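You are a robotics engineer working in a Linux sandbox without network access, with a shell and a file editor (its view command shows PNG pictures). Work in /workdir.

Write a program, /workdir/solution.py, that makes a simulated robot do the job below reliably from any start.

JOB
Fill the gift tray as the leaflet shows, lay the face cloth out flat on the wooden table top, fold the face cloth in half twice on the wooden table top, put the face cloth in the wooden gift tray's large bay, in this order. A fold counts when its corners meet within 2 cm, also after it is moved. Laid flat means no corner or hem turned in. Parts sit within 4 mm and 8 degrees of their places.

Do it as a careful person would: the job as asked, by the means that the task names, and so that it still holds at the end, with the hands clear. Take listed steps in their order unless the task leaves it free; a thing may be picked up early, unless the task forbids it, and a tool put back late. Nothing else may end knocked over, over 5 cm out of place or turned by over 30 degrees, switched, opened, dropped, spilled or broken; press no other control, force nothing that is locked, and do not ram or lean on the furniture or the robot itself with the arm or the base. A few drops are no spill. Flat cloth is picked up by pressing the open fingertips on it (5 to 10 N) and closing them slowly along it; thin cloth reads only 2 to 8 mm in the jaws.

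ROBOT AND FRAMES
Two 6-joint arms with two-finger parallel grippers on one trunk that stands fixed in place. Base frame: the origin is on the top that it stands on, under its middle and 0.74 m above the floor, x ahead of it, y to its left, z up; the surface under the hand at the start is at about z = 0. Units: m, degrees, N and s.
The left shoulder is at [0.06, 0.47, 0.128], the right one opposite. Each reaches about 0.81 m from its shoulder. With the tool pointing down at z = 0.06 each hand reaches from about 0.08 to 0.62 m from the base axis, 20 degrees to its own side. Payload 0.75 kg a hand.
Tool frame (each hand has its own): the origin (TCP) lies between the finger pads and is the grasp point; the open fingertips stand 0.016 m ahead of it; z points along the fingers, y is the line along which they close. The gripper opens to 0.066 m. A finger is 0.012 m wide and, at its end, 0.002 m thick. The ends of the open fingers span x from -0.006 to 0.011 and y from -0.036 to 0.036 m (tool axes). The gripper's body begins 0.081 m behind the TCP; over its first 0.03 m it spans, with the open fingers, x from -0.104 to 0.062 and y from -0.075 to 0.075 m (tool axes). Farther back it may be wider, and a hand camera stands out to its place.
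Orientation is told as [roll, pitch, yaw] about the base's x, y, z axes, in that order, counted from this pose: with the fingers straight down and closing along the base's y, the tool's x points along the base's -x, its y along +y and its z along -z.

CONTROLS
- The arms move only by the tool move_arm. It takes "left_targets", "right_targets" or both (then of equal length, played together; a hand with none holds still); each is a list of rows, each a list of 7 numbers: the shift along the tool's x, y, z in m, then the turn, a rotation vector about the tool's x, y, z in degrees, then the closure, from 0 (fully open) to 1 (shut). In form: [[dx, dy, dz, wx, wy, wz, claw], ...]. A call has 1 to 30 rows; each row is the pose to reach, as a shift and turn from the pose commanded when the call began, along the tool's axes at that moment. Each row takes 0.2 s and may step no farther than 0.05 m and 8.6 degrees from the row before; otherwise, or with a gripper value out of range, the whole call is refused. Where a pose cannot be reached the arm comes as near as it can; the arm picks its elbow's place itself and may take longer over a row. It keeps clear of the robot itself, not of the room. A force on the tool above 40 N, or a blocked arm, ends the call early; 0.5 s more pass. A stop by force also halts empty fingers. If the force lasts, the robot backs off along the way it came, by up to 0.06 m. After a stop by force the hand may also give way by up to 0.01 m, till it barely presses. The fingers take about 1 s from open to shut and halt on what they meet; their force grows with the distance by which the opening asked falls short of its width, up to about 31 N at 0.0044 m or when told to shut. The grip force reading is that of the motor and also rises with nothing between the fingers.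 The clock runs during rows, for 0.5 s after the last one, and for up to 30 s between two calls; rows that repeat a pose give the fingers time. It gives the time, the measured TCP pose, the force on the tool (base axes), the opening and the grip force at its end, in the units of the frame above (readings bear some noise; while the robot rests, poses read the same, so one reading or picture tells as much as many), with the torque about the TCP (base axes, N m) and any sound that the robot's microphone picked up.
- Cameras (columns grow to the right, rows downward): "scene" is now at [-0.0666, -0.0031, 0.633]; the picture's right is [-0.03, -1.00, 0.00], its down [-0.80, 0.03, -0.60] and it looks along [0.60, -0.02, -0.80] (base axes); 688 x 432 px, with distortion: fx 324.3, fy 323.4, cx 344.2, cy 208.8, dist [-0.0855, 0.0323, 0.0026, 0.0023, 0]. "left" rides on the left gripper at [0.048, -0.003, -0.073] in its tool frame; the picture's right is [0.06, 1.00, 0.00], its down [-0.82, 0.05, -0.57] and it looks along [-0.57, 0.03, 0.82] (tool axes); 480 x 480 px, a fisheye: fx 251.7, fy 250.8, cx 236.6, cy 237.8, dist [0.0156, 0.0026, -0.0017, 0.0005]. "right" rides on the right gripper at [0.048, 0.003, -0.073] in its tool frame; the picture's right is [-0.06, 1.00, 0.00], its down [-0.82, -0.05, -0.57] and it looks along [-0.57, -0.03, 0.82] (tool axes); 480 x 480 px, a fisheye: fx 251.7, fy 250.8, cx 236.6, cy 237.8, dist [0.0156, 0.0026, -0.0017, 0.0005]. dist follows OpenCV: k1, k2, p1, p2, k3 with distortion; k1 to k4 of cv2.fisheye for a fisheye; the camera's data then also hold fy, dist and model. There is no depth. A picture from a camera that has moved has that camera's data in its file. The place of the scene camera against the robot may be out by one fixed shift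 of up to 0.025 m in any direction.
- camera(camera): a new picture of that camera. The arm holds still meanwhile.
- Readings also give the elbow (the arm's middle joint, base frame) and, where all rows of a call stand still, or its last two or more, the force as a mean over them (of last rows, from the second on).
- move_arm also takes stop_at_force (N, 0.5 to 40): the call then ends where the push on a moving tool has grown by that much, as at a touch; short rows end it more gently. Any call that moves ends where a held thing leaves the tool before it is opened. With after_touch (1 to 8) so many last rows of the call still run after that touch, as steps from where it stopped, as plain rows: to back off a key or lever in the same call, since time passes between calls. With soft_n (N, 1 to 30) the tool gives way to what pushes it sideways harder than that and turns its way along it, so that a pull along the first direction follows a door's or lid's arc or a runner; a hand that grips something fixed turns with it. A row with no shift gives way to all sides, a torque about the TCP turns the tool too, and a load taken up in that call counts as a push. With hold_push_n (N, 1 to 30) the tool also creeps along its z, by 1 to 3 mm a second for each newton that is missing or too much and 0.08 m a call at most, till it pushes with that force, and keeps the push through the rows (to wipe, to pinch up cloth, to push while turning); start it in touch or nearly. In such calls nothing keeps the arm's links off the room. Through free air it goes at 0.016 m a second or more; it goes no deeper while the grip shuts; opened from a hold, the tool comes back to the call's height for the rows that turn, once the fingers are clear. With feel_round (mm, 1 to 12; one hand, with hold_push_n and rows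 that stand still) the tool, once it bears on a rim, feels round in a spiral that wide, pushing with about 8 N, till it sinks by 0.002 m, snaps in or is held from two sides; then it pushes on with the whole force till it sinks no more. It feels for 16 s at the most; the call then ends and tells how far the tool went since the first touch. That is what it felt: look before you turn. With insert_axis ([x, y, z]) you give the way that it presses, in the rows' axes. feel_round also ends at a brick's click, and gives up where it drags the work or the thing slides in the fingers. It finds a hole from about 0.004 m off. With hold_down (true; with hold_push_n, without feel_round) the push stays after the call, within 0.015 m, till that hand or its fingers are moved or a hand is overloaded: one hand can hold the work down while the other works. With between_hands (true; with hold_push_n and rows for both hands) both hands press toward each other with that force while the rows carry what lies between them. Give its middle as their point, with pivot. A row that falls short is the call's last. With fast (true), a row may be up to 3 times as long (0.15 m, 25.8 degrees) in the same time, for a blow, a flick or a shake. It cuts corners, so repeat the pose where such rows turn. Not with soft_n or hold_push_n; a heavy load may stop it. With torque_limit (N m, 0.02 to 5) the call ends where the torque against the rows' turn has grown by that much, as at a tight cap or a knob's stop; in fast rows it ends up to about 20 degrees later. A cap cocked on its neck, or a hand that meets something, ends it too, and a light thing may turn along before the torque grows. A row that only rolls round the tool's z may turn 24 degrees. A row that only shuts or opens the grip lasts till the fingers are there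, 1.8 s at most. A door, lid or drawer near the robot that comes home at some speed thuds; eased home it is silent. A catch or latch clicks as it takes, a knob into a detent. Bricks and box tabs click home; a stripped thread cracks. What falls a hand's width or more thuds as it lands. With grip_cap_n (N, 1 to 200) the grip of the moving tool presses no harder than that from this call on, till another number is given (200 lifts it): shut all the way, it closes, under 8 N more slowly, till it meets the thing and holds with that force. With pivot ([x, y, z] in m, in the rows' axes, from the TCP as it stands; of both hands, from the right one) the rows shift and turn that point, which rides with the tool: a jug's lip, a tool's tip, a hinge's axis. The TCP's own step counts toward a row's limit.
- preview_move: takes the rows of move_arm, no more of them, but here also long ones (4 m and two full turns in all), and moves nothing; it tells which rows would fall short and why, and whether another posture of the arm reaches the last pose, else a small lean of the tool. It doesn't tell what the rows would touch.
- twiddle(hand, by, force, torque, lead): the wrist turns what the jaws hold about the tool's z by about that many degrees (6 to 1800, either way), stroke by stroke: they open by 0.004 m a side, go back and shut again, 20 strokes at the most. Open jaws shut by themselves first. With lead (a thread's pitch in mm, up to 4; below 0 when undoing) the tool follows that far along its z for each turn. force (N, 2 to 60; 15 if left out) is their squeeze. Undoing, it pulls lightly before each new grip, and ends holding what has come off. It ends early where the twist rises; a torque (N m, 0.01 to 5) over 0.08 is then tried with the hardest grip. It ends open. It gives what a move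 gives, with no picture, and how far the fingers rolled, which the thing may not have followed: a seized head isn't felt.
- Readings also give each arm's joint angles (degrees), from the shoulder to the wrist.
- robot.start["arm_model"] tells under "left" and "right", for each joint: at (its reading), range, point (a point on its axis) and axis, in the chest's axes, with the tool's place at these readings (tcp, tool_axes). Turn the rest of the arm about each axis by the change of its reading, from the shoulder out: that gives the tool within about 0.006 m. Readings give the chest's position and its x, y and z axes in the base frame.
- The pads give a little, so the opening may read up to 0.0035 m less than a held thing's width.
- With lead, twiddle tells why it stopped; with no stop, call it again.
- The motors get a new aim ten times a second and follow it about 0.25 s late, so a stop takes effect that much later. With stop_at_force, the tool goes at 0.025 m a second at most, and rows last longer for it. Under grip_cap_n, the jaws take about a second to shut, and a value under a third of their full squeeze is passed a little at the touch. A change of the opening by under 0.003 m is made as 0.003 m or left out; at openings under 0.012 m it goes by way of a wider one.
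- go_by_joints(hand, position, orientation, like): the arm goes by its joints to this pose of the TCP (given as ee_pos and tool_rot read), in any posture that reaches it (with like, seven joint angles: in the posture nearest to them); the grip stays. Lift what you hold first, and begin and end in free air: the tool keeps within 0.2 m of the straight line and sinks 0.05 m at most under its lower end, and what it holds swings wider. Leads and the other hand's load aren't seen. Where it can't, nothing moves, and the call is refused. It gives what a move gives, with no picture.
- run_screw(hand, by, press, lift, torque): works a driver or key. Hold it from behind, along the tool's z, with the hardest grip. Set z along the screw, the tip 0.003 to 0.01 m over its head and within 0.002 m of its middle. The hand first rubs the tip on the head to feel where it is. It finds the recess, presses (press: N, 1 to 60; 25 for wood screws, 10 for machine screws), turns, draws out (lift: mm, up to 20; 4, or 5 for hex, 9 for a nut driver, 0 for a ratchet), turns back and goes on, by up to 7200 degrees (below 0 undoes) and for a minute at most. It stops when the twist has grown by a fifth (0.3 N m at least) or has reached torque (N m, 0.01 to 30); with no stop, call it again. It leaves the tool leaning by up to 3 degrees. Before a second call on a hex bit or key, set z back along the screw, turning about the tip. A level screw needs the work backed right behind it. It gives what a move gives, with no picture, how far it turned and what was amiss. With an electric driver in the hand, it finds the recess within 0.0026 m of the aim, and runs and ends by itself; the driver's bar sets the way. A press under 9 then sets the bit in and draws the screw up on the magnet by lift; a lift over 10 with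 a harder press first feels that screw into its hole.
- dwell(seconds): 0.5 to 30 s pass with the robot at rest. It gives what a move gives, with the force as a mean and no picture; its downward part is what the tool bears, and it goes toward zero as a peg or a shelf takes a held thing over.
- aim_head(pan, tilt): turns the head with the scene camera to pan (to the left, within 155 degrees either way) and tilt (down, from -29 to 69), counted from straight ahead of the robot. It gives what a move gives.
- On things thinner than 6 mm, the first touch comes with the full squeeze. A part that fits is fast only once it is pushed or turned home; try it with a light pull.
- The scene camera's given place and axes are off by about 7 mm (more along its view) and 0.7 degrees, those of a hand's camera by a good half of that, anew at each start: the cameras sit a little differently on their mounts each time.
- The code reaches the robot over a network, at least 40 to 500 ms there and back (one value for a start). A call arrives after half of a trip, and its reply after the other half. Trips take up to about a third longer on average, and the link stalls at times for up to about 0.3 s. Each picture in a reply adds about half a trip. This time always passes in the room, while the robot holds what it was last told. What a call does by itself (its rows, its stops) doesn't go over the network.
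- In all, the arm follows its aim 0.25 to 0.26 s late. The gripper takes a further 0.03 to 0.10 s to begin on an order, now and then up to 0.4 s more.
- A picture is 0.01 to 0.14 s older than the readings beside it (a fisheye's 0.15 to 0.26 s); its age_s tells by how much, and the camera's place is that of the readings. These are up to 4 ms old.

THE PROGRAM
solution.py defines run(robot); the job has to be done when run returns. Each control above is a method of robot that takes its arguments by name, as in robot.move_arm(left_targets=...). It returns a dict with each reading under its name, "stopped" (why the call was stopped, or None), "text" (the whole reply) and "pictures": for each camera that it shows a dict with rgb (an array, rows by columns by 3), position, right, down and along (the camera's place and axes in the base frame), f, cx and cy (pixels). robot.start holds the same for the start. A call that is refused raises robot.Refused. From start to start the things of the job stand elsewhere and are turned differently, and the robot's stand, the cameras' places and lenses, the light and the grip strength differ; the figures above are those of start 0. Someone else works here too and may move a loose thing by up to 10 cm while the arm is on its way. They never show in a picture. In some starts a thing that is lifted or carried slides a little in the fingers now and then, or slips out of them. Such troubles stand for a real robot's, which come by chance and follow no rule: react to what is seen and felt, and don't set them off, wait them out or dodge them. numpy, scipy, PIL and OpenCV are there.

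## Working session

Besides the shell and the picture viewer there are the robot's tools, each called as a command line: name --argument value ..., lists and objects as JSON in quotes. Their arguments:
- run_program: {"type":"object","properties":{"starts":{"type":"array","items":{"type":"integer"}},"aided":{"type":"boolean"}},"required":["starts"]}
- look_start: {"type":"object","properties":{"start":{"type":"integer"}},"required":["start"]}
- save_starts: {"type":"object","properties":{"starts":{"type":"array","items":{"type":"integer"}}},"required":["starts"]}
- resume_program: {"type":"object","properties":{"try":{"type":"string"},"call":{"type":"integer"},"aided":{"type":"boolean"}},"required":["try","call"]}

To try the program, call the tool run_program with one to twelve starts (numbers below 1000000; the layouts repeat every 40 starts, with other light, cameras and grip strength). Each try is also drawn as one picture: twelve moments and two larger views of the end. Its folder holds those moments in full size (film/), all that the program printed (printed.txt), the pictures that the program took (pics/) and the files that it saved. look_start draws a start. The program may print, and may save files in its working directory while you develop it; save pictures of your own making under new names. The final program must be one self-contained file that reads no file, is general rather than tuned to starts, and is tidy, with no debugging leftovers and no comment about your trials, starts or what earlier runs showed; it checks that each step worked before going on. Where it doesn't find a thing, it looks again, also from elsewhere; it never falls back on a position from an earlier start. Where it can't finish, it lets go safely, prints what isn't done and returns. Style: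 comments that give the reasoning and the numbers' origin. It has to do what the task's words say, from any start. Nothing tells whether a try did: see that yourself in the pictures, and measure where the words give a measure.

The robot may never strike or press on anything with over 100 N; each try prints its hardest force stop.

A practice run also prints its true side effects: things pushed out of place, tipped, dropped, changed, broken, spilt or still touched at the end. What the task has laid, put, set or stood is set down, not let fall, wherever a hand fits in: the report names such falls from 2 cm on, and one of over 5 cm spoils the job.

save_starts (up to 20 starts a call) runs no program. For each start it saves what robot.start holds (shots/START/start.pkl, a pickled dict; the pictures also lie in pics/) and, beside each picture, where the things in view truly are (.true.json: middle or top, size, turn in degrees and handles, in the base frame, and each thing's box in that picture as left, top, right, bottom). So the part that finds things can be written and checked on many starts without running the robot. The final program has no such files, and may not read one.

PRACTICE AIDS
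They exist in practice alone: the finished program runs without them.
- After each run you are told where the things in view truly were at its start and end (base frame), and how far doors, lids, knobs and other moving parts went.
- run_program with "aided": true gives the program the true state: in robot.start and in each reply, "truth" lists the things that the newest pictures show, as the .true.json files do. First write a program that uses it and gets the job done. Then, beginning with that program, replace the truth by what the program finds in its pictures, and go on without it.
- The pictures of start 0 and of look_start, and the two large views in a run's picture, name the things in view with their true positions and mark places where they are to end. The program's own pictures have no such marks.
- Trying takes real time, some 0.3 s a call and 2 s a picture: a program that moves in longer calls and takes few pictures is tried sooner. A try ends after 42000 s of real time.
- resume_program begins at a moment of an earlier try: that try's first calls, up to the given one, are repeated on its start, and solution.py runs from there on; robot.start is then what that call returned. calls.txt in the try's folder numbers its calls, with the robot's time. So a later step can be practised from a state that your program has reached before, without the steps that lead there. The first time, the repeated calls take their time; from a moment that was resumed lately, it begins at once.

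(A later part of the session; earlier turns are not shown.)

View /workdir/tmp/a.png

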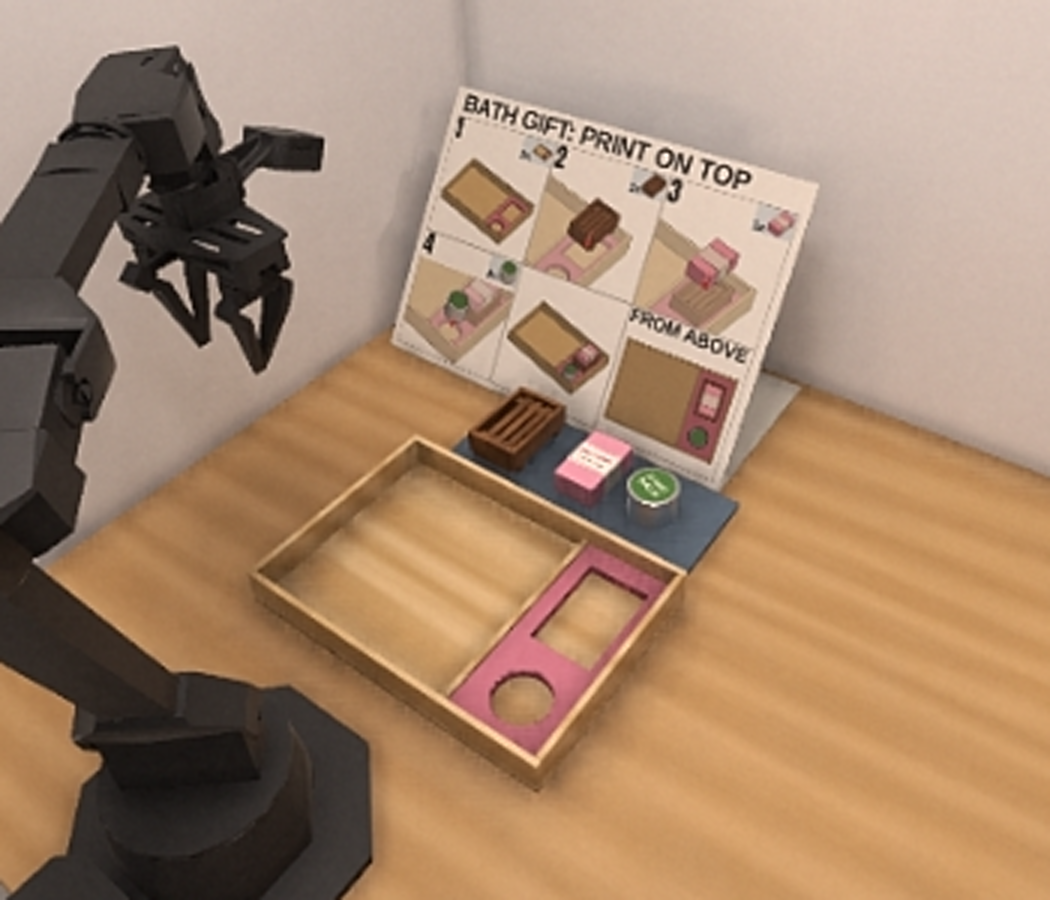

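View /workdir/tmp/b.png

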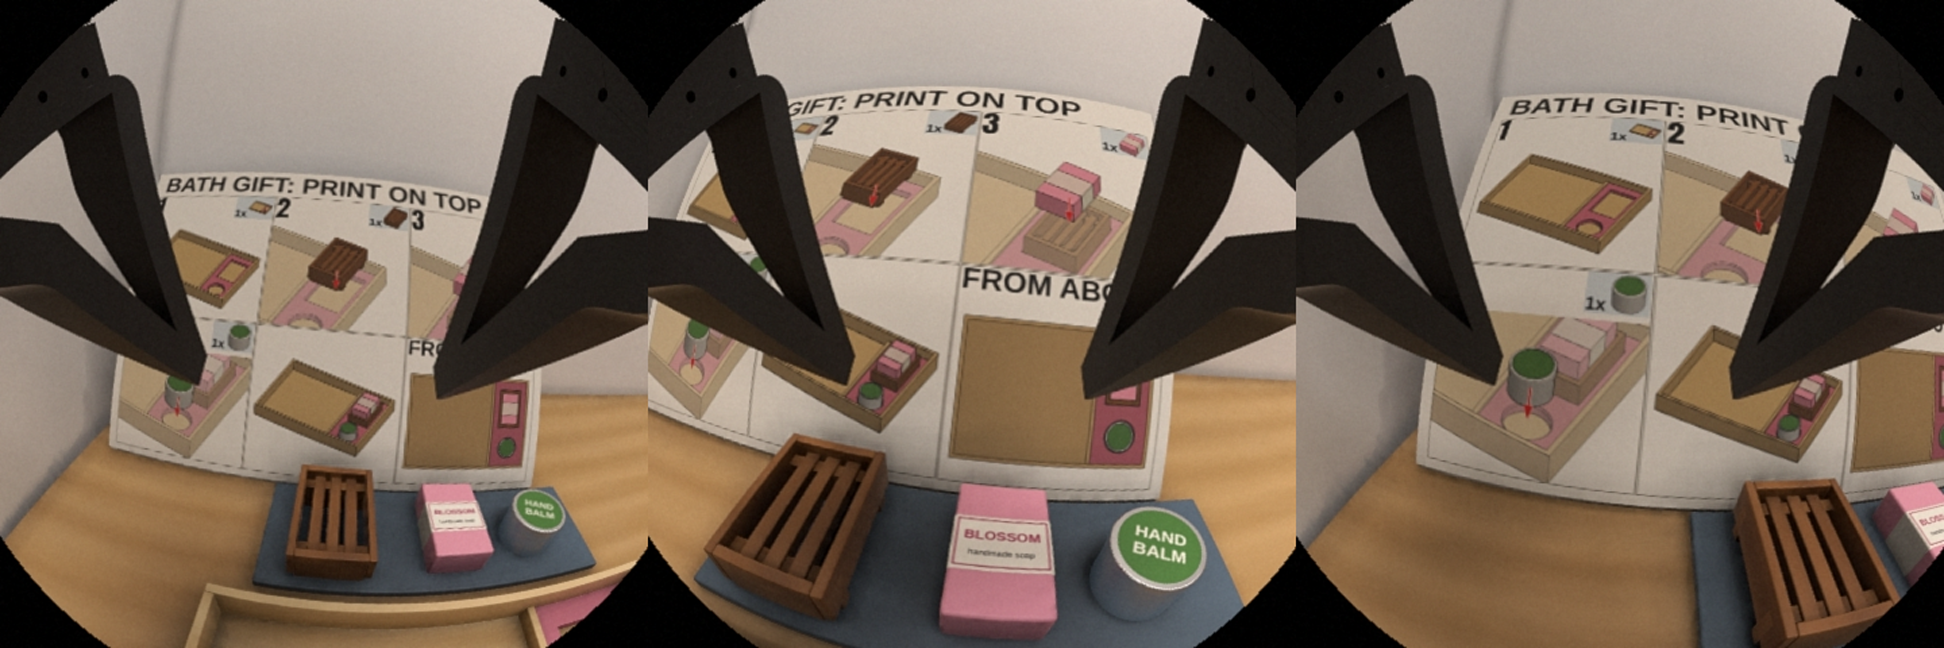

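```bash
mkdir -p /workdir/src && cd /workdir
cat > src/dev0.py <<'E'
"""Exploration helpers (not part of the final program)."""
import numpy as np, time, pickle, cv2
from scipy.spatial.transform import Rotation as Ro
R0=np.diag([-1.,1,-1])
def rot(rpy): return Ro.from_euler('xyz',rpy,degrees=True).as_matrix()@R0
def rpy(R): return Ro.from_matrix(R@R0).as_euler('xyz',degrees=True)
def A(*a): return np.array(a,float)
np.set_printoptions(precision=4,suppress=True,linewidth=200)
class Bot:
    def __init__(s,robot):
        s.r=robot; s.last=robot.start; st=robot.start
        s.cmd={h:(np.array(st[h+'_ee_pos']),rot(st[h+'_tool_rot'])) for h in('left','right')}
        s.claw={h:(0. if st[h+'_grip_width']>0.06 else 1. if st[h+'_grip_width']<0.012 else 1-st[h+'_grip_width']/.066) for h in('left','right')}
        s.f=open('log.txt','w'); s.t0=time.time(); s.n=0; s.shots=[]
    def log(s,*a): print(*a,file=s.f,flush=True)
    def pos(s,h): return np.array(s.last[h+'_ee_pos'])
    def R(s,h): return rot(s.last[h+'_tool_rot'])
    def sync(s,h): s.cmd[h]=(s.pos(h),s.R(h))
    def show(s,h,tag=''):
        r=s.last
        s.log(f"{tag:10s} t={r['time']:.1f} w={time.time()-s.t0:.0f} {h[0]} cmd",s.cmd[h][0],'p',s.pos(h),r[h+'_tool_rot'],'F',r[h+'_force'],'w',r[h+'_grip_width'],r[h+'_finger_force'],r['stopped'] or '')
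    def rows(s,path,tag='',**kw):
        n=len(next(iter(path.values())))
        for i in range(0,n,30):
            args={}
            for h,P in path.items():
                p0,Ra=s.cmd[h]
                args[h+'_targets']=[[*map(float,Ra.T@(p-p0)),*map(float,Ro.from_matrix(Ra.T@R).as_rotvec(degrees=True)),float(c)] for p,R,c in P[i:i+30]]
            s.last=s.r.move_arm(**args,**kw); s.n+=1
            for h,P in path.items():
                p,R,c=P[i:i+30][-1]; s.cmd[h]=(p,R); s.claw[h]=c
            if s.last['stopped']: break
        for h in path: s.show(h,tag)
        extra=[l for l in s.last['text'].split('\n') if not l.startswith(('time','left_','right_','chest','head','left joints','right joints'))]
        if extra: s.log('    ',extra)
        if s.last['stopped'] or 'hold_push_n' in kw:
            for h in path: s.cmd[h]=(s.pos(h),s.cmd[h][1])
        return s.last
    def go(s,tag='',step=0.03,turn=7,n=1,kw={},**T):
        """T: hand=[(p,R,claw),...] waypoints"""
        T={h:(v if isinstance(v,list) else [v]) for h,v in T.items()}
        cur={h:(*s.cmd[h],s.claw[h]) for h in T}; path={h:[] for h in T}
        for k in range(len(next(iter(T.values())))):
            tg={}
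            for h in T:
                w=tuple(T[h][k])+(None,)*(3-len(T[h][k]))
                tg[h]=tuple(cur[h][i] if w[i] is None else (np.array(w[i],float) if i<2 else w[i]) for i in range(3))
            m=n
            for h in T:
                m=max(m,int(np.ceil(np.linalg.norm(tg[h][0]-cur[h][0])/step)),int(np.ceil(np.degrees(Ro.from_matrix(cur[h][1].T@tg[h][1]).magnitude())/turn)))
            for h in T:
                w=Ro.from_matrix(cur[h][1].T@tg[h][1]).as_rotvec()
                for j in range(1,m+1):
                    u=j/m; path[h].append((cur[h][0]+(tg[h][0]-cur[h][0])*u,cur[h][1]@Ro.from_rotvec(w*u).as_matrix(),cur[h][2]+(tg[h][2]-cur[h][2])*u))
            cur=tg
        return s.rows(path,tag,**kw)
    def cam(s,c,tag=''):
        r=s.r.camera(camera=c); p=r['pictures'][c]; s.n+=1
        s.shots.append(dict(cam=c,tag=tag,pic=p,truth=r.get('truth'),read={k:v for k,v in s.last.items() if k not in('pictures','truth','text')}))
        pickle.dump(s.shots,open('shots.pkl','wb'))
        if r.get('truth'): s.truth={t['name']:t for t in r['truth']}
        return p
    def cloth(s,tag=''):
        s.cam('scene',tag); t=s.truth.get('face cloth')
        if t is None: s.log('cloth unseen'); return None
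        s.log('  CLOTH',tag,t['own_corners'],t['top_z'],t['lies_open']); return np.array(t['own_corners'])
E
cat > tmp/mont.py <<'E'
import pickle,sys,cv2,numpy as np,glob
# usage: mont.py run [idx,idx..] [cols] [height]
run=sorted(glob.glob(f'/workdir/runs/{sys.argv[1]}*'))[-1]
S=pickle.load(open(run+'/shots.pkl','rb'))
idx=range(len(S)) if len(sys.argv)<3 or sys.argv[2]=='all' else eval(sys.argv[2])
cols=int(sys.argv[3]) if len(sys.argv)>3 else 4
H=int(sys.argv[4]) if len(sys.argv)>4 else 400
ims=[]
for i in idx:
    s=S[i]; im=s['pic']['rgb'][:,:,::-1].copy()
    if s['cam']=='scene': im=im[20:400,170:620] if 'full' not in sys.argv else im
    else: im=cv2.rotate(im,cv2.ROTATE_180)
    W=int(H*1.1); k=min(H/im.shape[0],W/im.shape[1]); im=cv2.resize(im,None,fx=k,fy=k,interpolation=cv2.INTER_CUBIC if k>1 else cv2.INTER_AREA)
    o=np.zeros((H,W,3),np.uint8); o[:im.shape[0],:im.shape[1]]=im[:H,:W]
    cv2.putText(o,f"{i} {s['tag']}",(4,18),0,.6,(0,255,255),2); ims.append(o)
while len(ims)%cols: ims.append(np.zeros_like(ims[0]))
cv2.imwrite('/workdir/tmp/m.png',np.vstack([np.hstack(ims[i:i+cols]) for i in range(0,len(ims),cols)]))
E
cat > solution.py <<'E'
import sys; sys.path.insert(0,'/workdir/src')
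from dev0 import *
def run(robot):
    b=Bot(robot); h='right'
    robot.aim_head(pan=-10,tilt=55)
    C=b.cloth('start')
    c=C[3]; d=C[1]-C[3]; d[2]=0; d/=np.linalg.norm(d)
    g=c+d*0.035
    # close across the diagonal
    yaw=np.degrees(np.arctan2(d[1],d[0]))
    R=rot([0,0,yaw])
    b.go('over',right=[(A(g[0],g[1],0.2),R,0.3),(A(g[0],g[1],0.06),R,0.3)])
    b.cam(h,'over')
    b.go('touch',step=0.004,right=(A(g[0],g[1],-0.01),R),kw=dict(stop_at_force=5))
    b.cam(h,'touch')
    b.go('pinch',n=12,right=(None,None,1.0),kw=dict(hold_push_n=7))
    b.cam(h,'pinched'); b.cloth('pinched')
    b.go('lift',step=0.01,right=(A(g[0],g[1],0.06),R))
    b.cam(h,'lift'); b.cloth('lift')
    b.go('drag',step=0.02,right=(A(0.28,0.0,0.06),R))
    b.cam(h,'drag'); b.cloth('drag')
    b.go('up',step=0.02,right=(A(0.33,-0.15,0.33),R))
    b.cam(h,'up'); b.cloth('up')
E
```

```text
(no output)
```

run_program --starts '[0]' --aided true

```text
start 0: the program ran to its end; ended at 29 s after 18 calls; force stops 0; side effects: face cloth is still touched; picture: runs/005_start0/film.png
truly, at the start (base frame, m): wooden gift tray middle [0.31, 0.455, 0.018], turned -90.0 degrees; slatted soap dish middle [0.486, 0.535, 0.024], turned -90.0 degrees; blossom bath soap middle [0.486, 0.445, 0.021], turned -90.0 degrees; hand balm tin middle [0.479, 0.377, 0.025], turned -112.0 degrees; face cloth middle [0.468, -0.38, 0.007], its own corners [[0.454, -0.43, 0.008], [0.617, -0.527, 0.024], [0.384, -0.352, 0.008], [0.354, -0.215, 0.003]], 63% lying open; wooden table top top [0.346, 0.12, 0.0], turned -90.0 degrees; wooden gift tray's large bay top [0.31, 0.502, 0.006], turned -90.0 degrees; gift board middle [0.486, 0.45, 0.004], turned -90.0 degrees; bath gift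 leaflet middle [0.636, 0.55, 0.133], turned -90.0 degrees; microwave door middle [0.346, -0.804, 0.311], turned to 0.0 degrees (shut 0.0, open 100.0)
truly, at the end (base frame, m): wooden gift tray middle [0.31, 0.455, 0.018], turned -90.0 degrees; slatted soap dish middle [0.486, 0.535, 0.024], turned -90.0 degrees; blossom bath soap middle [0.486, 0.445, 0.021], turned -90.0 degrees; hand balm tin middle [0.479, 0.377, 0.025], turned -112.0 degrees; face cloth middle [0.33, -0.152, 0.105], its own corners [[0.276, -0.111, 0.033], [0.459, -0.198, 0.003], [0.34, -0.027, 0.056], [0.301, -0.131, 0.313]], 26% lying open; wooden table top top [0.346, 0.12, 0.0], turned -90.0 degrees; wooden gift tray's large bay top [0.31, 0.502, 0.006], turned -90.0 degrees; gift board middle [0.486, 0.45, 0.004], turned -90.0 degrees; bath gift leaflet middle [0.636, 0.55, 0.133], turned -90.0 degrees
truly, parts that move: microwave door turns from 0 (shut) to 100 (open) degrees: 0 at the start, 0 to 0 on the way, 0 at the end
```

```bash
cd /workdir; r=$(ls -d runs/* | tail -1); cat $r/log.txt; python3 tmp/mont.py $(basename $r) all 4 420
```

```text
  CLOTH start [[0.454, -0.43, 0.008], [0.617, -0.527, 0.024], [0.384, -0.352, 0.008], [0.354, -0.215, 0.003]] 0.026 0.63
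over       t=4.8 w=4 r cmd [ 0.3766 -0.2418  0.06  ] p [ 0.3769 -0.2417  0.0648] [0.5, -0.4, -49.7] F [1.3, 1.4, 3.9] w 0.0454 0.0 
touch      t=8.5 w=10 r cmd [ 0.3766 -0.2418 -0.01  ] p [ 0.3792 -0.2402  0.0185] [0.9, -0.5, -49.7] F [0.6, -0.2, 2.0] w 0.0454 0.0 stopped in row 14 (right hand): the force on the tool changed by as much as was asked; the commanded pose now lies on the row's line, as far along as the tool got
     ["stopped in row 14 (right hand): the force on the tool changed by as much as was asked; the commanded pose now lies on the row's line, as far along as the tool got"]
pinch      t=17.7 w=50 r cmd [ 0.3792 -0.2402  0.0185] p [ 0.3819 -0.2383  0.0183] [1.8, -0.5, -49.7] F [-1.4, -1.6, 9.7] w 0.0051 7.0 
  CLOTH pinched [[0.331, -0.496, 0.003], [0.612, -0.527, 0.023], [0.386, -0.344, 0.009], [0.362, -0.217, 0.018]] 0.027 0.64
lift       t=20.1 w=61 r cmd [ 0.3766 -0.2418  0.06  ] p [ 0.3699 -0.2467  0.0448] [-0.3, -0.4, -49.7] F [-0.3, -0.1, -5.8] w 0.0048 5.3 
  CLOTH lift [[0.331, -0.496, 0.003], [0.612, -0.524, 0.024], [0.382, -0.346, 0.009], [0.349, -0.225, 0.045]] 0.045 0.64
drag       t=24.1 w=76 r cmd [0.28 0.   0.06] p [ 0.276  -0.0071  0.0503] [0.7, -0.9, -49.7] F [-4.8, -11.2, 0.0] w 0.0048 5.5 
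  CLOTH drag [[0.201, -0.26, 0.003], [0.476, -0.317, 0.024], [0.269, -0.112, 0.01], [0.256, 0.014, 0.051]] 0.051 0.65
up         t=28.5 w=92 r cmd [ 0.33 -0.15  0.33] p [ 0.3223 -0.1501  0.3115] [-0.3, -1.1, -49.9] F [-1.6, -1.1, -5.5] w 0.0045 4.7 
  CLOTH up [[0.257, -0.118, 0.035], [0.459, -0.202, 0.003], [0.395, -0.06, 0.055], [0.301, -0.131, 0.313]] 0.313 0.26
```

View /workdir/tmp/m.png

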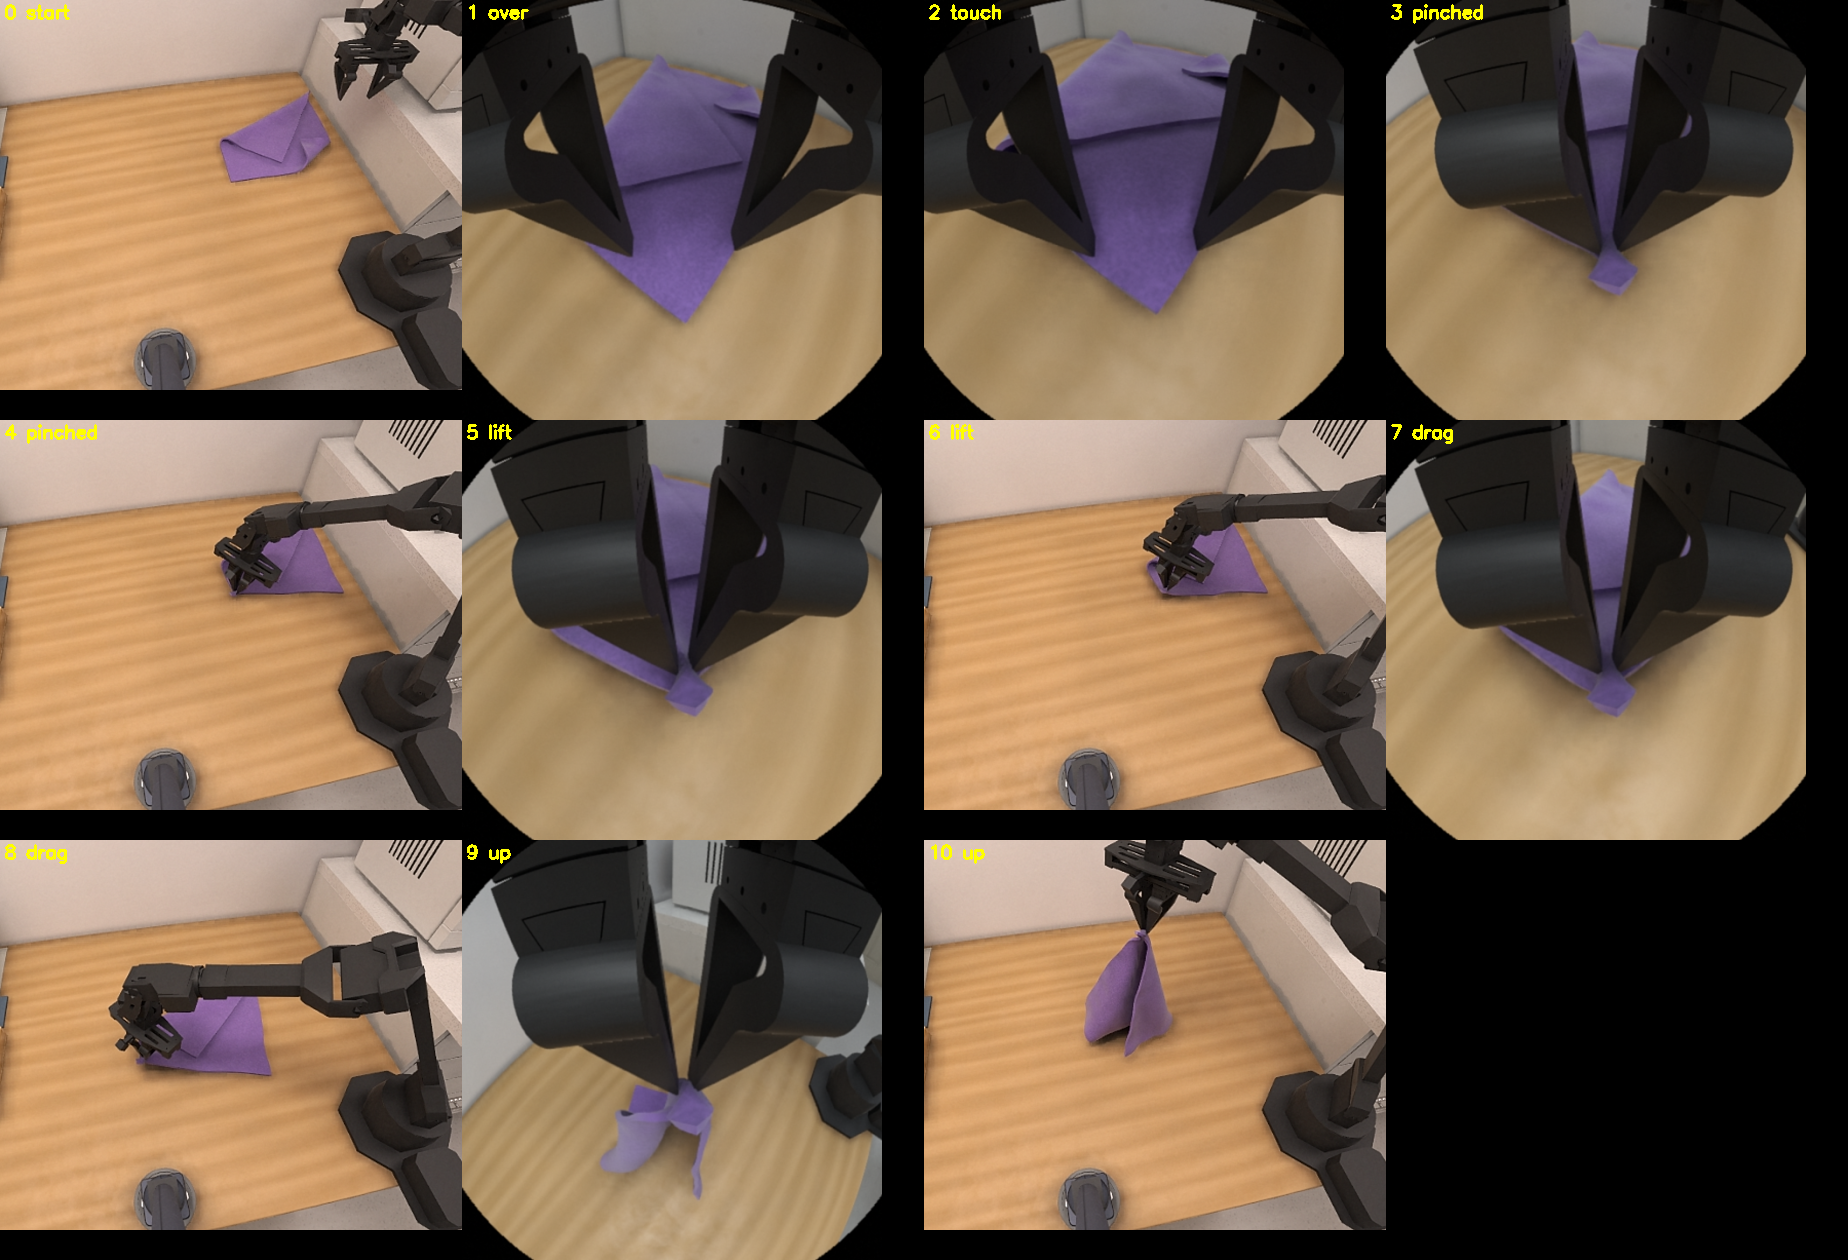

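```bash
cd /workdir && python3 - <<'E'
import re
s=open('src/dev0.py').read()
s=s.replace("""        if s.last['stopped'] or 'hold_push_n' in kw:
            for h in path: s.cmd[h]=(s.pos(h),s.cmd[h][1])
""","""        if s.last['stopped'] or 'hold_push_n' in kw:
            for h in path:
                p,R=s.cmd[h]; ax=R[:,2] if 'hold_push_n' in kw else A(0,0,-1)
                s.cmd[h]=(p+ax*(ax@(s.pos(h)-p)+(0.008 if 'hold_push_n' in kw else 0)),R)
""").replace("        if extra: s.log('    ',extra)\n","        if extra and not s.last['stopped']: s.log('    ',extra)\n").replace("r['stopped'] or '')","(r['stopped'] or '')[:60])")
s+='''
    def reach(s,it=1,**T):
        """closed loop on the readings"""
        for k in range(it):
            s.go('fix',**{h:(s.cmd[h][0]+(np.array(p)-s.pos(h)),) for h,p in T.items()})
def unit(v): v=np.array(v,float); return v/np.linalg.norm(v)
def P(xy,z): return A(xy[0],xy[1],z)
def ang(v): return np.degrees(np.arctan2(v[1],v[0]))
def down(yaw,lean=0,toward=0):
    """fingers lean by `lean` degrees toward the heading `toward`"""
    t=np.radians(toward); return Ro.from_rotvec(np.radians(lean)*A(np.sin(t),-np.cos(t),0)).as_matrix()@rot([0,0,yaw])
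'''
open('src/dev0.py','w').write(s)
E
cat > solution.py <<'E'
import sys; sys.path.insert(0,'/workdir/src')
from dev0 import *
def pinch(b,T,op=0.3,f=7):
    b.go('over',**{h:[(P(g,0.12),R,op),(P(g,0.035),R,op)] for h,(g,R) in T.items()})
    b.reach(**{h:P(g,0.035) for h,(g,R) in T.items()})
    for h in T:
        b.go('touch',step=0.004,**{h:(b.cmd[h][0]-A(0,0,0.04),)},kw=dict(stop_at_force=5))
    b.go('pinch',n=8,**{h:(None,None,1.0) for h in T},kw=dict(hold_push_n=f))
def park(b):
    b.go('park',step=0.045,left=(A(0.25,0.35,0.22),down(0),0),right=(A(0.22,-0.45,0.22),down(0),0))
def run(robot):
    b=Bot(robot); h='right'
    robot.aim_head(pan=-3,tilt=55)
    C=b.cloth('start')
    d=unit((C[1]-C[3])[:2]); g=C[3][:2]+d*0.035
    R=down(ang(d))
    pinch(b,{'right':(g,R)})
    b.go('drag',step=0.025,right=[(P(g,0.045),R),(A(0.27,0.07,0.045),R),(A(0.27,0.07,0.022),R)])
    b.go('open',n=3,right=(None,None,0.3)); b.go('up',right=(A(0.27,0.07,0.12),))
    park(b); C=b.cloth('dragged')
    T={}
    e=unit((C[0]-C[3])[:2]); n=A(-e[1],e[0])
    T['left']=(C[3][:2]+0.025*(e+n),down(ang(e+n)))
    T['right']=(C[0][:2]+0.025*(-e+n),down(ang(-e+n)))
    pinch(b,T); b.cloth('pinched')
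    w=0.118
    b.go('lift',step=0.02,left=[(P(T['left'][0],0.06),),(A(0.42,w-.02,0.31),down(-45))],right=[(P(T['right'][0],0.06),),(A(0.42,-w-.02,0.31),down(45))])
    b.cloth('hang')
    b.go('lay',step=0.02,left=[(A(0.42,w-.02,0.25),),(A(0.24,w-.02,0.06),),(A(0.2,w-.02,0.022),)],right=[(A(0.42,-w-.02,0.25),),(A(0.24,-w-.02,0.06),),(A(0.2,-w-.02,0.022),)])
    b.cloth('laid')
    b.go('open',n=3,left=(None,None,0.3),right=(None,None,0.3)); b.go('up',left=(A(0.2,w-.02,0.12),),right=(A(0.2,-w-.02,0.12),))
    park(b); C=b.cloth('flat')
E
```

```text
(no output)
```

run_program --starts '[0]' --aided true

```text
start 0: the program ran to its end; ended at 60 s after 25 calls; force stops 1, the hardest at 66 N; side effects: none; picture: runs/006_start0/film.png
truly, at the start (base frame, m): wooden gift tray middle [0.31, 0.455, 0.018], turned -90.0 degrees; slatted soap dish middle [0.486, 0.535, 0.024], turned -90.0 degrees; blossom bath soap middle [0.486, 0.445, 0.021], turned -90.0 degrees; hand balm tin middle [0.479, 0.377, 0.025], turned -112.0 degrees; face cloth middle [0.468, -0.38, 0.007], its own corners [[0.454, -0.43, 0.008], [0.617, -0.527, 0.024], [0.384, -0.352, 0.008], [0.354, -0.215, 0.003]], 63% lying open; wooden table top top [0.346, 0.12, 0.0], turned -90.0 degrees; wooden gift tray's large bay top [0.31, 0.502, 0.006], turned -90.0 degrees; gift board middle [0.486, 0.45, 0.004], turned -90.0 degrees; bath gift leaflet middle [0.636, 0.55, 0.133], turned -90.0 degrees; microwave door middle [0.346, -0.804, 0.311], turned to 0.0 degrees (shut 0.0, open 100.0)
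truly, at the end (base frame, m): wooden gift tray middle [0.31, 0.455, 0.018], turned -90.0 degrees; slatted soap dish middle [0.486, 0.535, 0.024], turned -90.0 degrees; blossom bath soap middle [0.486, 0.445, 0.021], turned -90.0 degrees; hand balm tin middle [0.479, 0.377, 0.025], turned -112.0 degrees; face cloth middle [0.299, -0.043, 0.008], its own corners [[0.173, -0.16, 0.005], [0.427, -0.205, 0.003], [0.419, 0.098, 0.003], [0.209, 0.121, 0.023]], 77% lying open; wooden table top top [0.346, 0.12, 0.0], turned -90.0 degrees; wooden gift tray's large bay top [0.31, 0.502, 0.006], turned -90.0 degrees; gift board middle [0.486, 0.45, 0.004], turned -90.0 degrees; microwave door middle [0.346, -0.804, 0.311], turned to 0.0 degrees (shut 0.0, open 100.0); bath gift leaflet middle [0.636, 0.55, 0.133], turned -90.0 degrees
truly, parts that move: microwave door turns from 0 (shut) to 100 (open) degrees: 0 at the start, 0 to 0 on the way, 0 at the end
```

```bash
cd /workdir; r=$(ls -d runs/* | tail -1); cat $r/log.txt; tail -1 $r/calls.txt; python3 tmp/mont.py $(basename $r) all 3 420
```

```text
  CLOTH start [[0.454, -0.43, 0.008], [0.617, -0.527, 0.024], [0.384, -0.352, 0.008], [0.354, -0.215, 0.003]] 0.026 0.63
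over       t=4.5 w=4 r cmd [ 0.3766 -0.2418  0.035 ] p [ 0.3806 -0.2416  0.0389] [0.2, -0.4, -49.7] F [1.6, 1.3, 3.9] w 0.0458 0.0 
fix        t=5.3 w=4 r cmd [ 0.3725 -0.2419  0.0311] p [ 0.3767 -0.2427  0.0331] [0.0, -0.4, -49.7] F [3.3, 1.8, 2.3] w 0.0458 0.1 
touch      t=7.3 w=8 r cmd [ 0.3725 -0.2419 -0.0089] p [ 0.3771 -0.242   0.0186] [0.5, -0.4, -49.7] F [0.5, -0.1, 0.9] w 0.0458 0.1 stopped in row 7 (right hand): the force on the tool changed
pinch      t=11.6 w=25 r cmd [ 0.3725 -0.2419  0.0186] p [ 0.3806 -0.2394  0.0184] [1.7, -0.4, -49.6] F [0.4, 0.1, 10.1] w 0.0035 31.1 
drag       t=15.7 w=40 r cmd [0.27  0.07  0.022] p [0.2734 0.0694 0.0226] [0.6, -0.8, -49.7] F [-2.0, -4.1, 1.2] w 0.0032 31.1 
open       t=22.2 w=61 r cmd [0.27  0.07  0.022] p [0.2736 0.0686 0.0191] [0.3, -1.2, -49.7] F [-6.0, -15.1, -0.3] w 0.0461 0.0 
up         t=23.7 w=64 r cmd [0.27 0.07 0.12] p [0.2725 0.0673 0.1045] [0.4, -1.1, -49.9] F [-3.0, -7.6, -0.9] w 0.0461 0.0 
     ['right hand out of reach, approached as far as the arm can: row 4 (row 4: joint 3 at its end (1 is at the shoulder); short by 0.013 m and 0.0 degrees)']
park       t=27.1 w=67 l cmd [0.25 0.35 0.22] p [0.2524 0.3499 0.2211] [0.2, 0.1, 0.2] F [5.2, -2.1, 2.4] w 0.0659 0.0 
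park       t=27.1 w=67 r cmd [ 0.22 -0.45  0.22] p [ 0.2245 -0.4507  0.2069] [0.5, -0.8, -0.1] F [4.2, 1.3, 1.2] w 0.0646 0.0 
  CLOTH dragged [[0.192, -0.184, 0.003], [0.466, -0.25, 0.024], [0.265, -0.039, 0.009], [0.254, 0.1, 0.008]] 0.026 0.67
over       t=30.8 w=70 l cmd [0.2731 0.0702 0.035 ] p [0.2766 0.0705 0.0361] [0.7, -0.1, -57.3] F [0.5, -0.6, 2.9] w 0.0464 0.1 
over       t=30.8 w=70 r cmd [ 0.2218 -0.1649  0.035 ] p [ 0.2291 -0.1661  0.0251] [-0.4, -1.1, 32.6] F [1.2, 1.3, 4.0] w 0.0474 0.2 
fix        t=31.7 w=71 l cmd [0.2696 0.07   0.0339] p [0.273  0.0707 0.0333] [0.7, 0.1, -57.3] F [2.3, -2.0, 2.9] w 0.0464 0.0 
fix        t=31.7 w=71 r cmd [ 0.2144 -0.1637  0.0449] p [ 0.2207 -0.1664  0.028 ] [-0.8, -0.5, 32.8] F [4.0, 6.3, -3.0] w 0.0474 0.0 
touch      t=33.7 w=76 l cmd [ 0.2696  0.07   -0.0061] p [0.2736 0.0698 0.0184] [0.8, -0.4, -57.2] F [0.6, -0.9, 2.8] w 0.0461 0.1 stopped in row 7 (left hand): the force on the tool changed 
touch      t=35.5 w=83 r cmd [ 0.2144 -0.1637  0.0049] p [ 0.2229 -0.1626  0.0179] [-0.4, -1.3, 32.8] F [0.9, 2.3, 1.8] w 0.0448 0.3 stopped in row 6 (right hand): the force on the tool changed
pinch      t=40.0 w=102 l cmd [0.2696 0.07   0.0184] p [0.2746 0.066  0.0178] [0.5, -1.6, -57.4] F [1.0, -2.5, 11.0] w 0.0035 31.2 
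pinch      t=40.0 w=102 r cmd [ 0.2144 -0.1637  0.0179] p [ 0.2248 -0.1588  0.0174] [0.2, -2.3, 32.8] F [1.1, 0.6, 8.5] w 0.0045 31.2 
  CLOTH pinched [[0.196, -0.177, 0.022], [0.454, -0.255, 0.022], [0.267, -0.036, 0.009], [0.251, 0.087, 0.018]] 0.028 0.6
lift       t=44.5 w=124 l cmd [0.42  0.098 0.31 ] p [0.3925 0.0917 0.2671] [0.3, -0.5, -47.8] F [-3.0, 2.3, -0.5] w 0.0032 30.9 
lift       t=44.5 w=124 r cmd [ 0.42  -0.138  0.31 ] p [ 0.3968 -0.1375  0.285 ] [-0.3, -0.7, 43.4] F [-10.9, -8.5, -9.6] w 0.0042 31.2 
     ['left hand out of reach, approached as far as the arm can: row 18 (row 18: joint 5 at its end (1 is at the shoulder); short by 0.016 m and 1.0 degrees)']
  CLOTH hang [[0.373, -0.162, 0.291], [0.44, -0.205, 0.037], [0.437, 0.089, 0.003], [0.371, 0.116, 0.269]] 0.291 0.19
lay        t=49.6 w=148 l cmd [0.2   0.098 0.022] p [0.2211 0.0945 0.0227] [-0.3, -4.9, -45.1] F [-1.8, 4.2, 2.6] w 0.0032 31.3 stopped in row 20 (left hand): the force on the tool passed 
lay        t=49.6 w=148 r cmd [ 0.2   -0.138  0.022] p [ 0.2047 -0.1327  0.0188] [-0.1, -2.4, 43.0] F [-2.5, -6.0, 2.5] w 0.0042 31.2 stopped in row 20 (left hand): the force on the tool passed 
  CLOTH laid [[0.179, -0.156, 0.024], [0.424, -0.209, 0.003], [0.43, 0.094, 0.003], [0.194, 0.115, 0.021]] 0.039 0.76
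open       t=56.4 w=169 l cmd [0.2    0.098  0.0227] p [0.2228 0.0957 0.0231] [-0.5, -4.8, -44.8] F [-1.4, 4.3, 2.5] w 0.0458 0.0 
open       t=56.4 w=169 r cmd [ 0.2    -0.138   0.0188] p [ 0.2051 -0.1331  0.0187] [-0.3, -2.1, 43.0] F [-3.3, -6.9, 1.8] w 0.0461 0.1 
     ['stops so far: 1, the hardest at 66 N']
up         t=57.9 w=173 l cmd [0.2   0.098 0.12 ] p [0.2176 0.1041 0.1089] [0.2, -3.2, -44.7] F [0.9, -1.7, -4.5] w 0.0458 0.1 
up         t=57.9 w=173 r cmd [ 0.2   -0.138  0.12 ] p [ 0.2038 -0.1357  0.1107] [-0.8, -0.9, 43.0] F [0.2, 0.3, -4.8] w 0.0461 0.0 
     ['stops so far: 1, the hardest at 66 N']
park       t=60.1 w=176 l cmd [0.25 0.35 0.22] p [0.2639 0.3588 0.2018] [-3.6, -2.3, 0.0] F [4.2, -2.9, 0.0] w 0.064 0.2 
park       t=60.1 w=176 r cmd [ 0.22 -0.45  0.22] p [ 0.2089 -0.4484  0.2064] [1.6, -0.8, -2.1] F [0.3, 0.1, -4.9] w 0.0659 0.1 
     ['stops so far: 1, the hardest at 66 N']
  CLOTH flat [[0.173, -0.16, 0.005], [0.427, -0.205, 0.003], [0.419, 0.098, 0.003], [0.209, 0.121, 0.023]] 0.037 0.77
25 60.3 s camera
```

View /workdir/tmp/m.png

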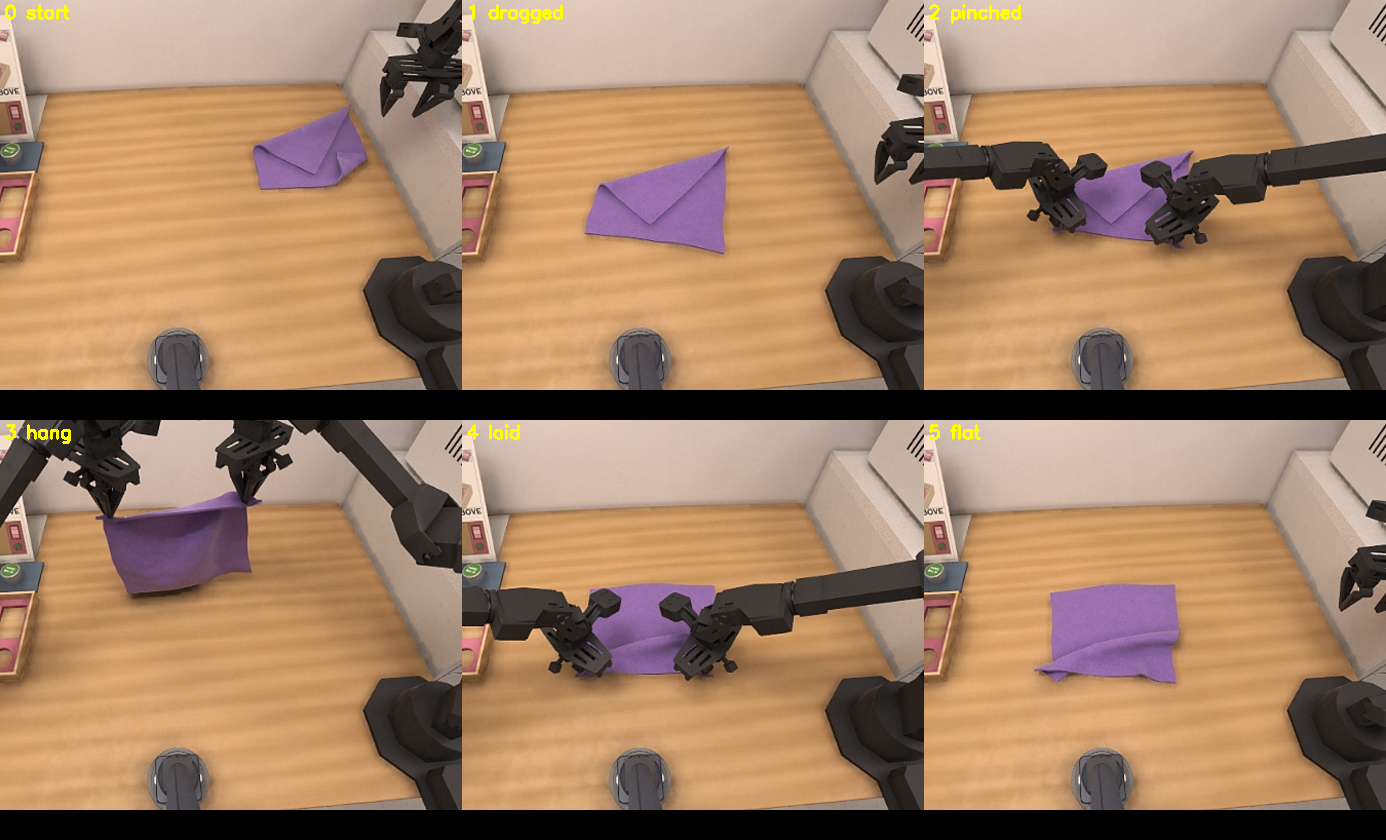

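```bash
cd /workdir
cat >> src/dev0.py <<'E'
SH={'left':A(.06,.47,.128),'right':A(.06,-.47,.128)}
L1,L2,L3,BEND=np.hypot(.06,.3),.3,.2,np.arctan2(.06,.3)
def Ry(a): return Ro.from_rotvec([0,a,0]).as_matrix()
def Rz(a): return Ro.from_rotvec([0,0,a]).as_matrix()
def Rx(a): return Ro.from_rotvec([a,0,0]).as_matrix()
TOOL=np.array([[0,0,1.],[0,1,0],[-1,0,0]])
def fk(h,q):
    q=np.radians(q); R=Rz(q[0])@Ry(q[1]); p=SH[h]+R@A(.06,0,.3)
    R=R@Ry(q[2]-np.pi/2); p=p+R@A(L2,0,0); R=R@Rx(q[3])@Ry(q[4])@Rx(q[5])
    return p+R@A(L3,0,0),R@TOOL
def ik(h,p,R):
    w=p-L3*R[:,2]-SH[h]; r=np.hypot(w[0],w[1]); d=np.linalg.norm(w)
    if d>L1+L2-1e-4: return None,d
    q0=np.arctan2(w[1],w[0]); el=np.arctan2(w[2],r)
    a=np.arccos((L1**2+d*d-L2**2)/(2*L1*d)); bb=np.arccos((L2**2+d*d-L1**2)/(2*L2*d))
    q1=np.pi/2-(el+a)-BEND; q2=np.pi/2-q1+(bb-el)
    M=(Rz(q0)@Ry(q1+q2-np.pi/2)).T@R@TOOL.T
    q4=np.arccos(np.clip(M[0,0],-1,1)); q3=np.arctan2(M[1,0],-M[2,0]); q5=np.arctan2(M[0,1],M[0,2])
    return np.degrees([q0,q1,q2,q3,q4,q5]),d
def readq(h,r):
    j=r[h+'_joint angles']; s=-1 if h=='left' else 1
    return A(s*j[0],j[1],j[3],s*j[4],j[5],s*j[6])
E
python3 - <<'E'
import sys; sys.path.insert(0,'/workdir/src')
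from dev0 import *
for s in (0,1,2,7):
    d=pickle.load(open(f'/workdir/shots/{s}/start.pkl','rb'))
    for h in('left','right'):
        q=readq(h,d); p,R=fk(h,q); print(p-d[h+'_ee_pos'],rpy(R)-d[h+'_tool_rot'],ik(h,np.array(d[h+'_ee_pos']),rot(d[h+'_tool_rot']))[0]-q)
print(ik('left',A(0.4783, 0.6262, 0.129),rot([-0.5, -34.9, 0.3])),[-27.4, 2.6, 0.0, 113.5, 27.6, 35.5, -45.9])
for p,R in [((0.42,.098,.31),down(-45)),((0.42,.1,.31),down(-45,35,-45)),((0.45,.1,.33),down(-45,40,-45)),((0.43,.1,.2),down(0))]: print(ik('left',A(*p),R))
E
```

```text
[ 0.0003 -0.0001 -0.0004] [-0.0254  0.1023 -0.1146] [-0.0106 -0.1193  0.0634  0.0432 -0.0399 -0.1186]
[ 0.0005 -0.0005  0.0002] [0.004  0.0007 0.0161] [ 0.0837 -0.0832  0.1306 -0.0025 -0.0477  0.1001]
[ 0.0004 -0.0005 -0.0003] [ 0.0053  0.1196 -0.0858] [ 0.0375 -0.1767  0.1373  0.0316 -0.0758 -0.0453]
[ 0.0005  0.0001 -0.0003] [ 0.051   0.0372 -0.0779] [ 0.0695 -0.0576  0.036  -0.0586  0.0504 -0.0236]
[ 0.0001 -0.0003 -0.0003] [-0.0207 -0.0096 -0.0965] [ 0.0215 -0.0335 -0.0277  0.0053  0.0831 -0.0738]
[-0.0003  0.0008 -0.0007] [0.0706 0.0671 0.1194] [-0.039  -0.0869  0.0025 -0.0942  0.114   0.0585]
[ 0.0004 -0.0002 -0.0004] [ 0.0499  0.06   -0.0983] [ 0.0335 -0.1241  0.0565 -0.0302 -0.005  -0.0717]
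[-0.0001  0.0001 -0.0006] [-0.0937  0.0727  0.0942] [-0.0098 -0.1503  0.1548 -0.0065 -0.1228  0.0834]
(array([ 27.3756,   2.465 , 113.6639, -27.5667,  35.4155,  45.8465]), np.float64(0.3799030178783186)) [-27.4, 2.6, 0.0, 113.5, 27.6, 35.5, -45.9]
(None, np.float64(0.643356821678297))
(array([-46.009 ,   9.2558,  69.3267,   0.6315,  66.4229,  -1.0792]), np.float64(0.5299329871066982))
(array([-43.0189,  11.3974,  64.5228,  -1.4154,  64.1035,   2.1362]), np.float64(0.5417808318791947))
(array([-45.    ,  38.0735,  37.8759,   0.    , 104.0507, -45.    ]), np.float64(0.5897321425867849))
```

```bash
cd /workdir && python3 - <<'E'
s=open('src/dev0.py').read()
s=s.replace("""        n=len(next(iter(path.values())))
""","""        n=len(next(iter(path.values())))
        for h,PP in path.items():
            for p,R,c in PP:
                q,d=ik(h,p,R)
                if q is None or d>0.602 or q[4]>124 or abs(q[5])>172: s.log('!!! reach',h,p,rpy(R),q,d); break
""")
s+='''
def pinch(b,T,op=0.3,f=7,hi=0.1,pic=False,n=8):
    b.go('over',**{h:[(P(g,hi),R,op),(P(g,0.04),R,op)] for h,(g,R) in T.items()})
    b.reach(**{h:P(g,0.038) for h,(g,R) in T.items()})
    for h in T:
        b.go('touch',step=0.004,**{h:(b.cmd[h][0]-A(0,0,0.045),)},kw=dict(stop_at_force=5))
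        if pic: b.cam(h,'touch')
    b.go('pinch',n=n,**{h:(None,None,1.0) for h in T},kw=dict(hold_push_n=f))
    if pic:
        for h in T: b.cam(h,'pinched')
def park(b):
    b.go('park',step=0.045,left=(A(0.25,0.38,0.2),down(0),0),right=(A(0.25,-0.42,0.2),down(0),0))
def resync(b):
    for h,p in(('left',A(0.25,0.38,0.2)),('right',A(0.25,-0.42,0.2))):
        b.last=b.r.go_by_joints(hand=h,position=list(p),orientation=[0,0,0]); b.cmd[h]=(p,down(0)); b.show(h,'joints')
'''
open('src/dev0.py','w').write(s)
E
cat > solution.py <<'E'
import sys; sys.path.insert(0,'/workdir/src')
from dev0 import *
def run(robot):
    b=Bot(robot); h='right'
    robot.aim_head(pan=-3,tilt=55)
    C=b.cloth('start')
    d=unit((C[1]-C[3])[:2]); g=C[3][:2]+d*0.035
    R=down(ang(d))
    pinch(b,{'right':(g,R)})
    b.go('drag',step=0.025,right=[(P(g,0.045),R),(A(0.27,0.05,0.045),R),(A(0.27,0.05,0.022),R)])
    b.go('open',right=(None,None,0.3)); b.go('up',right=(A(0.27,0.03,0.08),))
    park(b); C=b.cloth('dragged')
    T={}
    e=unit((C[0]-C[3])[:2]); n=A(-e[1],e[0])
    T['left']=(C[3][:2]+0.025*(e+n),down(ang(e+n)))
    T['right']=(C[0][:2]+0.025*(-e+n),down(ang(-e+n)))
    pinch(b,T)
    w=0.125; y=-0.02
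    def both(x,z,lean=0): return dict(left=(A(x,y+w,z),down(-45,lean,-45)),right=(A(x,y-w,z),down(45,lean,45)))
    def seq(*L): return {h:[l[h] for l in L] for h in('left','right')}
    b.go('lift',step=0.02,**seq(both(0.27,0.08),both(0.44,0.32,40)))
    b.cloth('hang')
    b.go('lay',step=0.02,**seq(both(0.44,0.27,40),both(0.27,0.07,20),both(0.19,0.035,0)))
    b.cloth('laid')
    b.reach(left=A(.19,y+w,.022),right=A(.19,y-w,.022))
    b.go('open',left=(None,None,0.3),right=(None,None,0.3)); b.go('up',**both(0.19,0.12))
    park(b); resync(b); C=b.cloth('flat')
    b.log('calls',b.n)
    # fold 1, closing along x
    T={}
    e=unit((C[1]-C[2])[:2]); n=A(e[1],-e[0])
    T['left']=(C[2][:2]+0.02*e+0.018*n,down(-90))
    T['right']=(C[1][:2]-0.02*e+0.018*n,down(90))
    pinch(b,T,pic=True); b.cloth('pinched')
    tg={'left':C[3][:2]+0.02*e-0.018*n,'right':C[0][:2]-0.02*e-0.018*n}
    b.go('fold',step=0.02,**{h:[(P(T[h][0]+(tg[h]-T[h][0])*u,z),) for u,z in((0.05,0.05),(0.25,0.105),(0.5,0.12),(0.75,0.095),(1,0.04))] for h in T})
    b.cloth('folded'); b.cam('left','held');
    b.reach(**{h:P(tg[h],0.027) for h in T}); b.cloth('down')
    b.go('open',left=(None,None,0.3),right=(None,None,0.3)); b.cam('left','open')
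    b.go('up',**{h:(P(tg[h],0.12),) for h in T}); park(b); resync(b); b.cloth('fold1')
E
```

```text
(no output)
```

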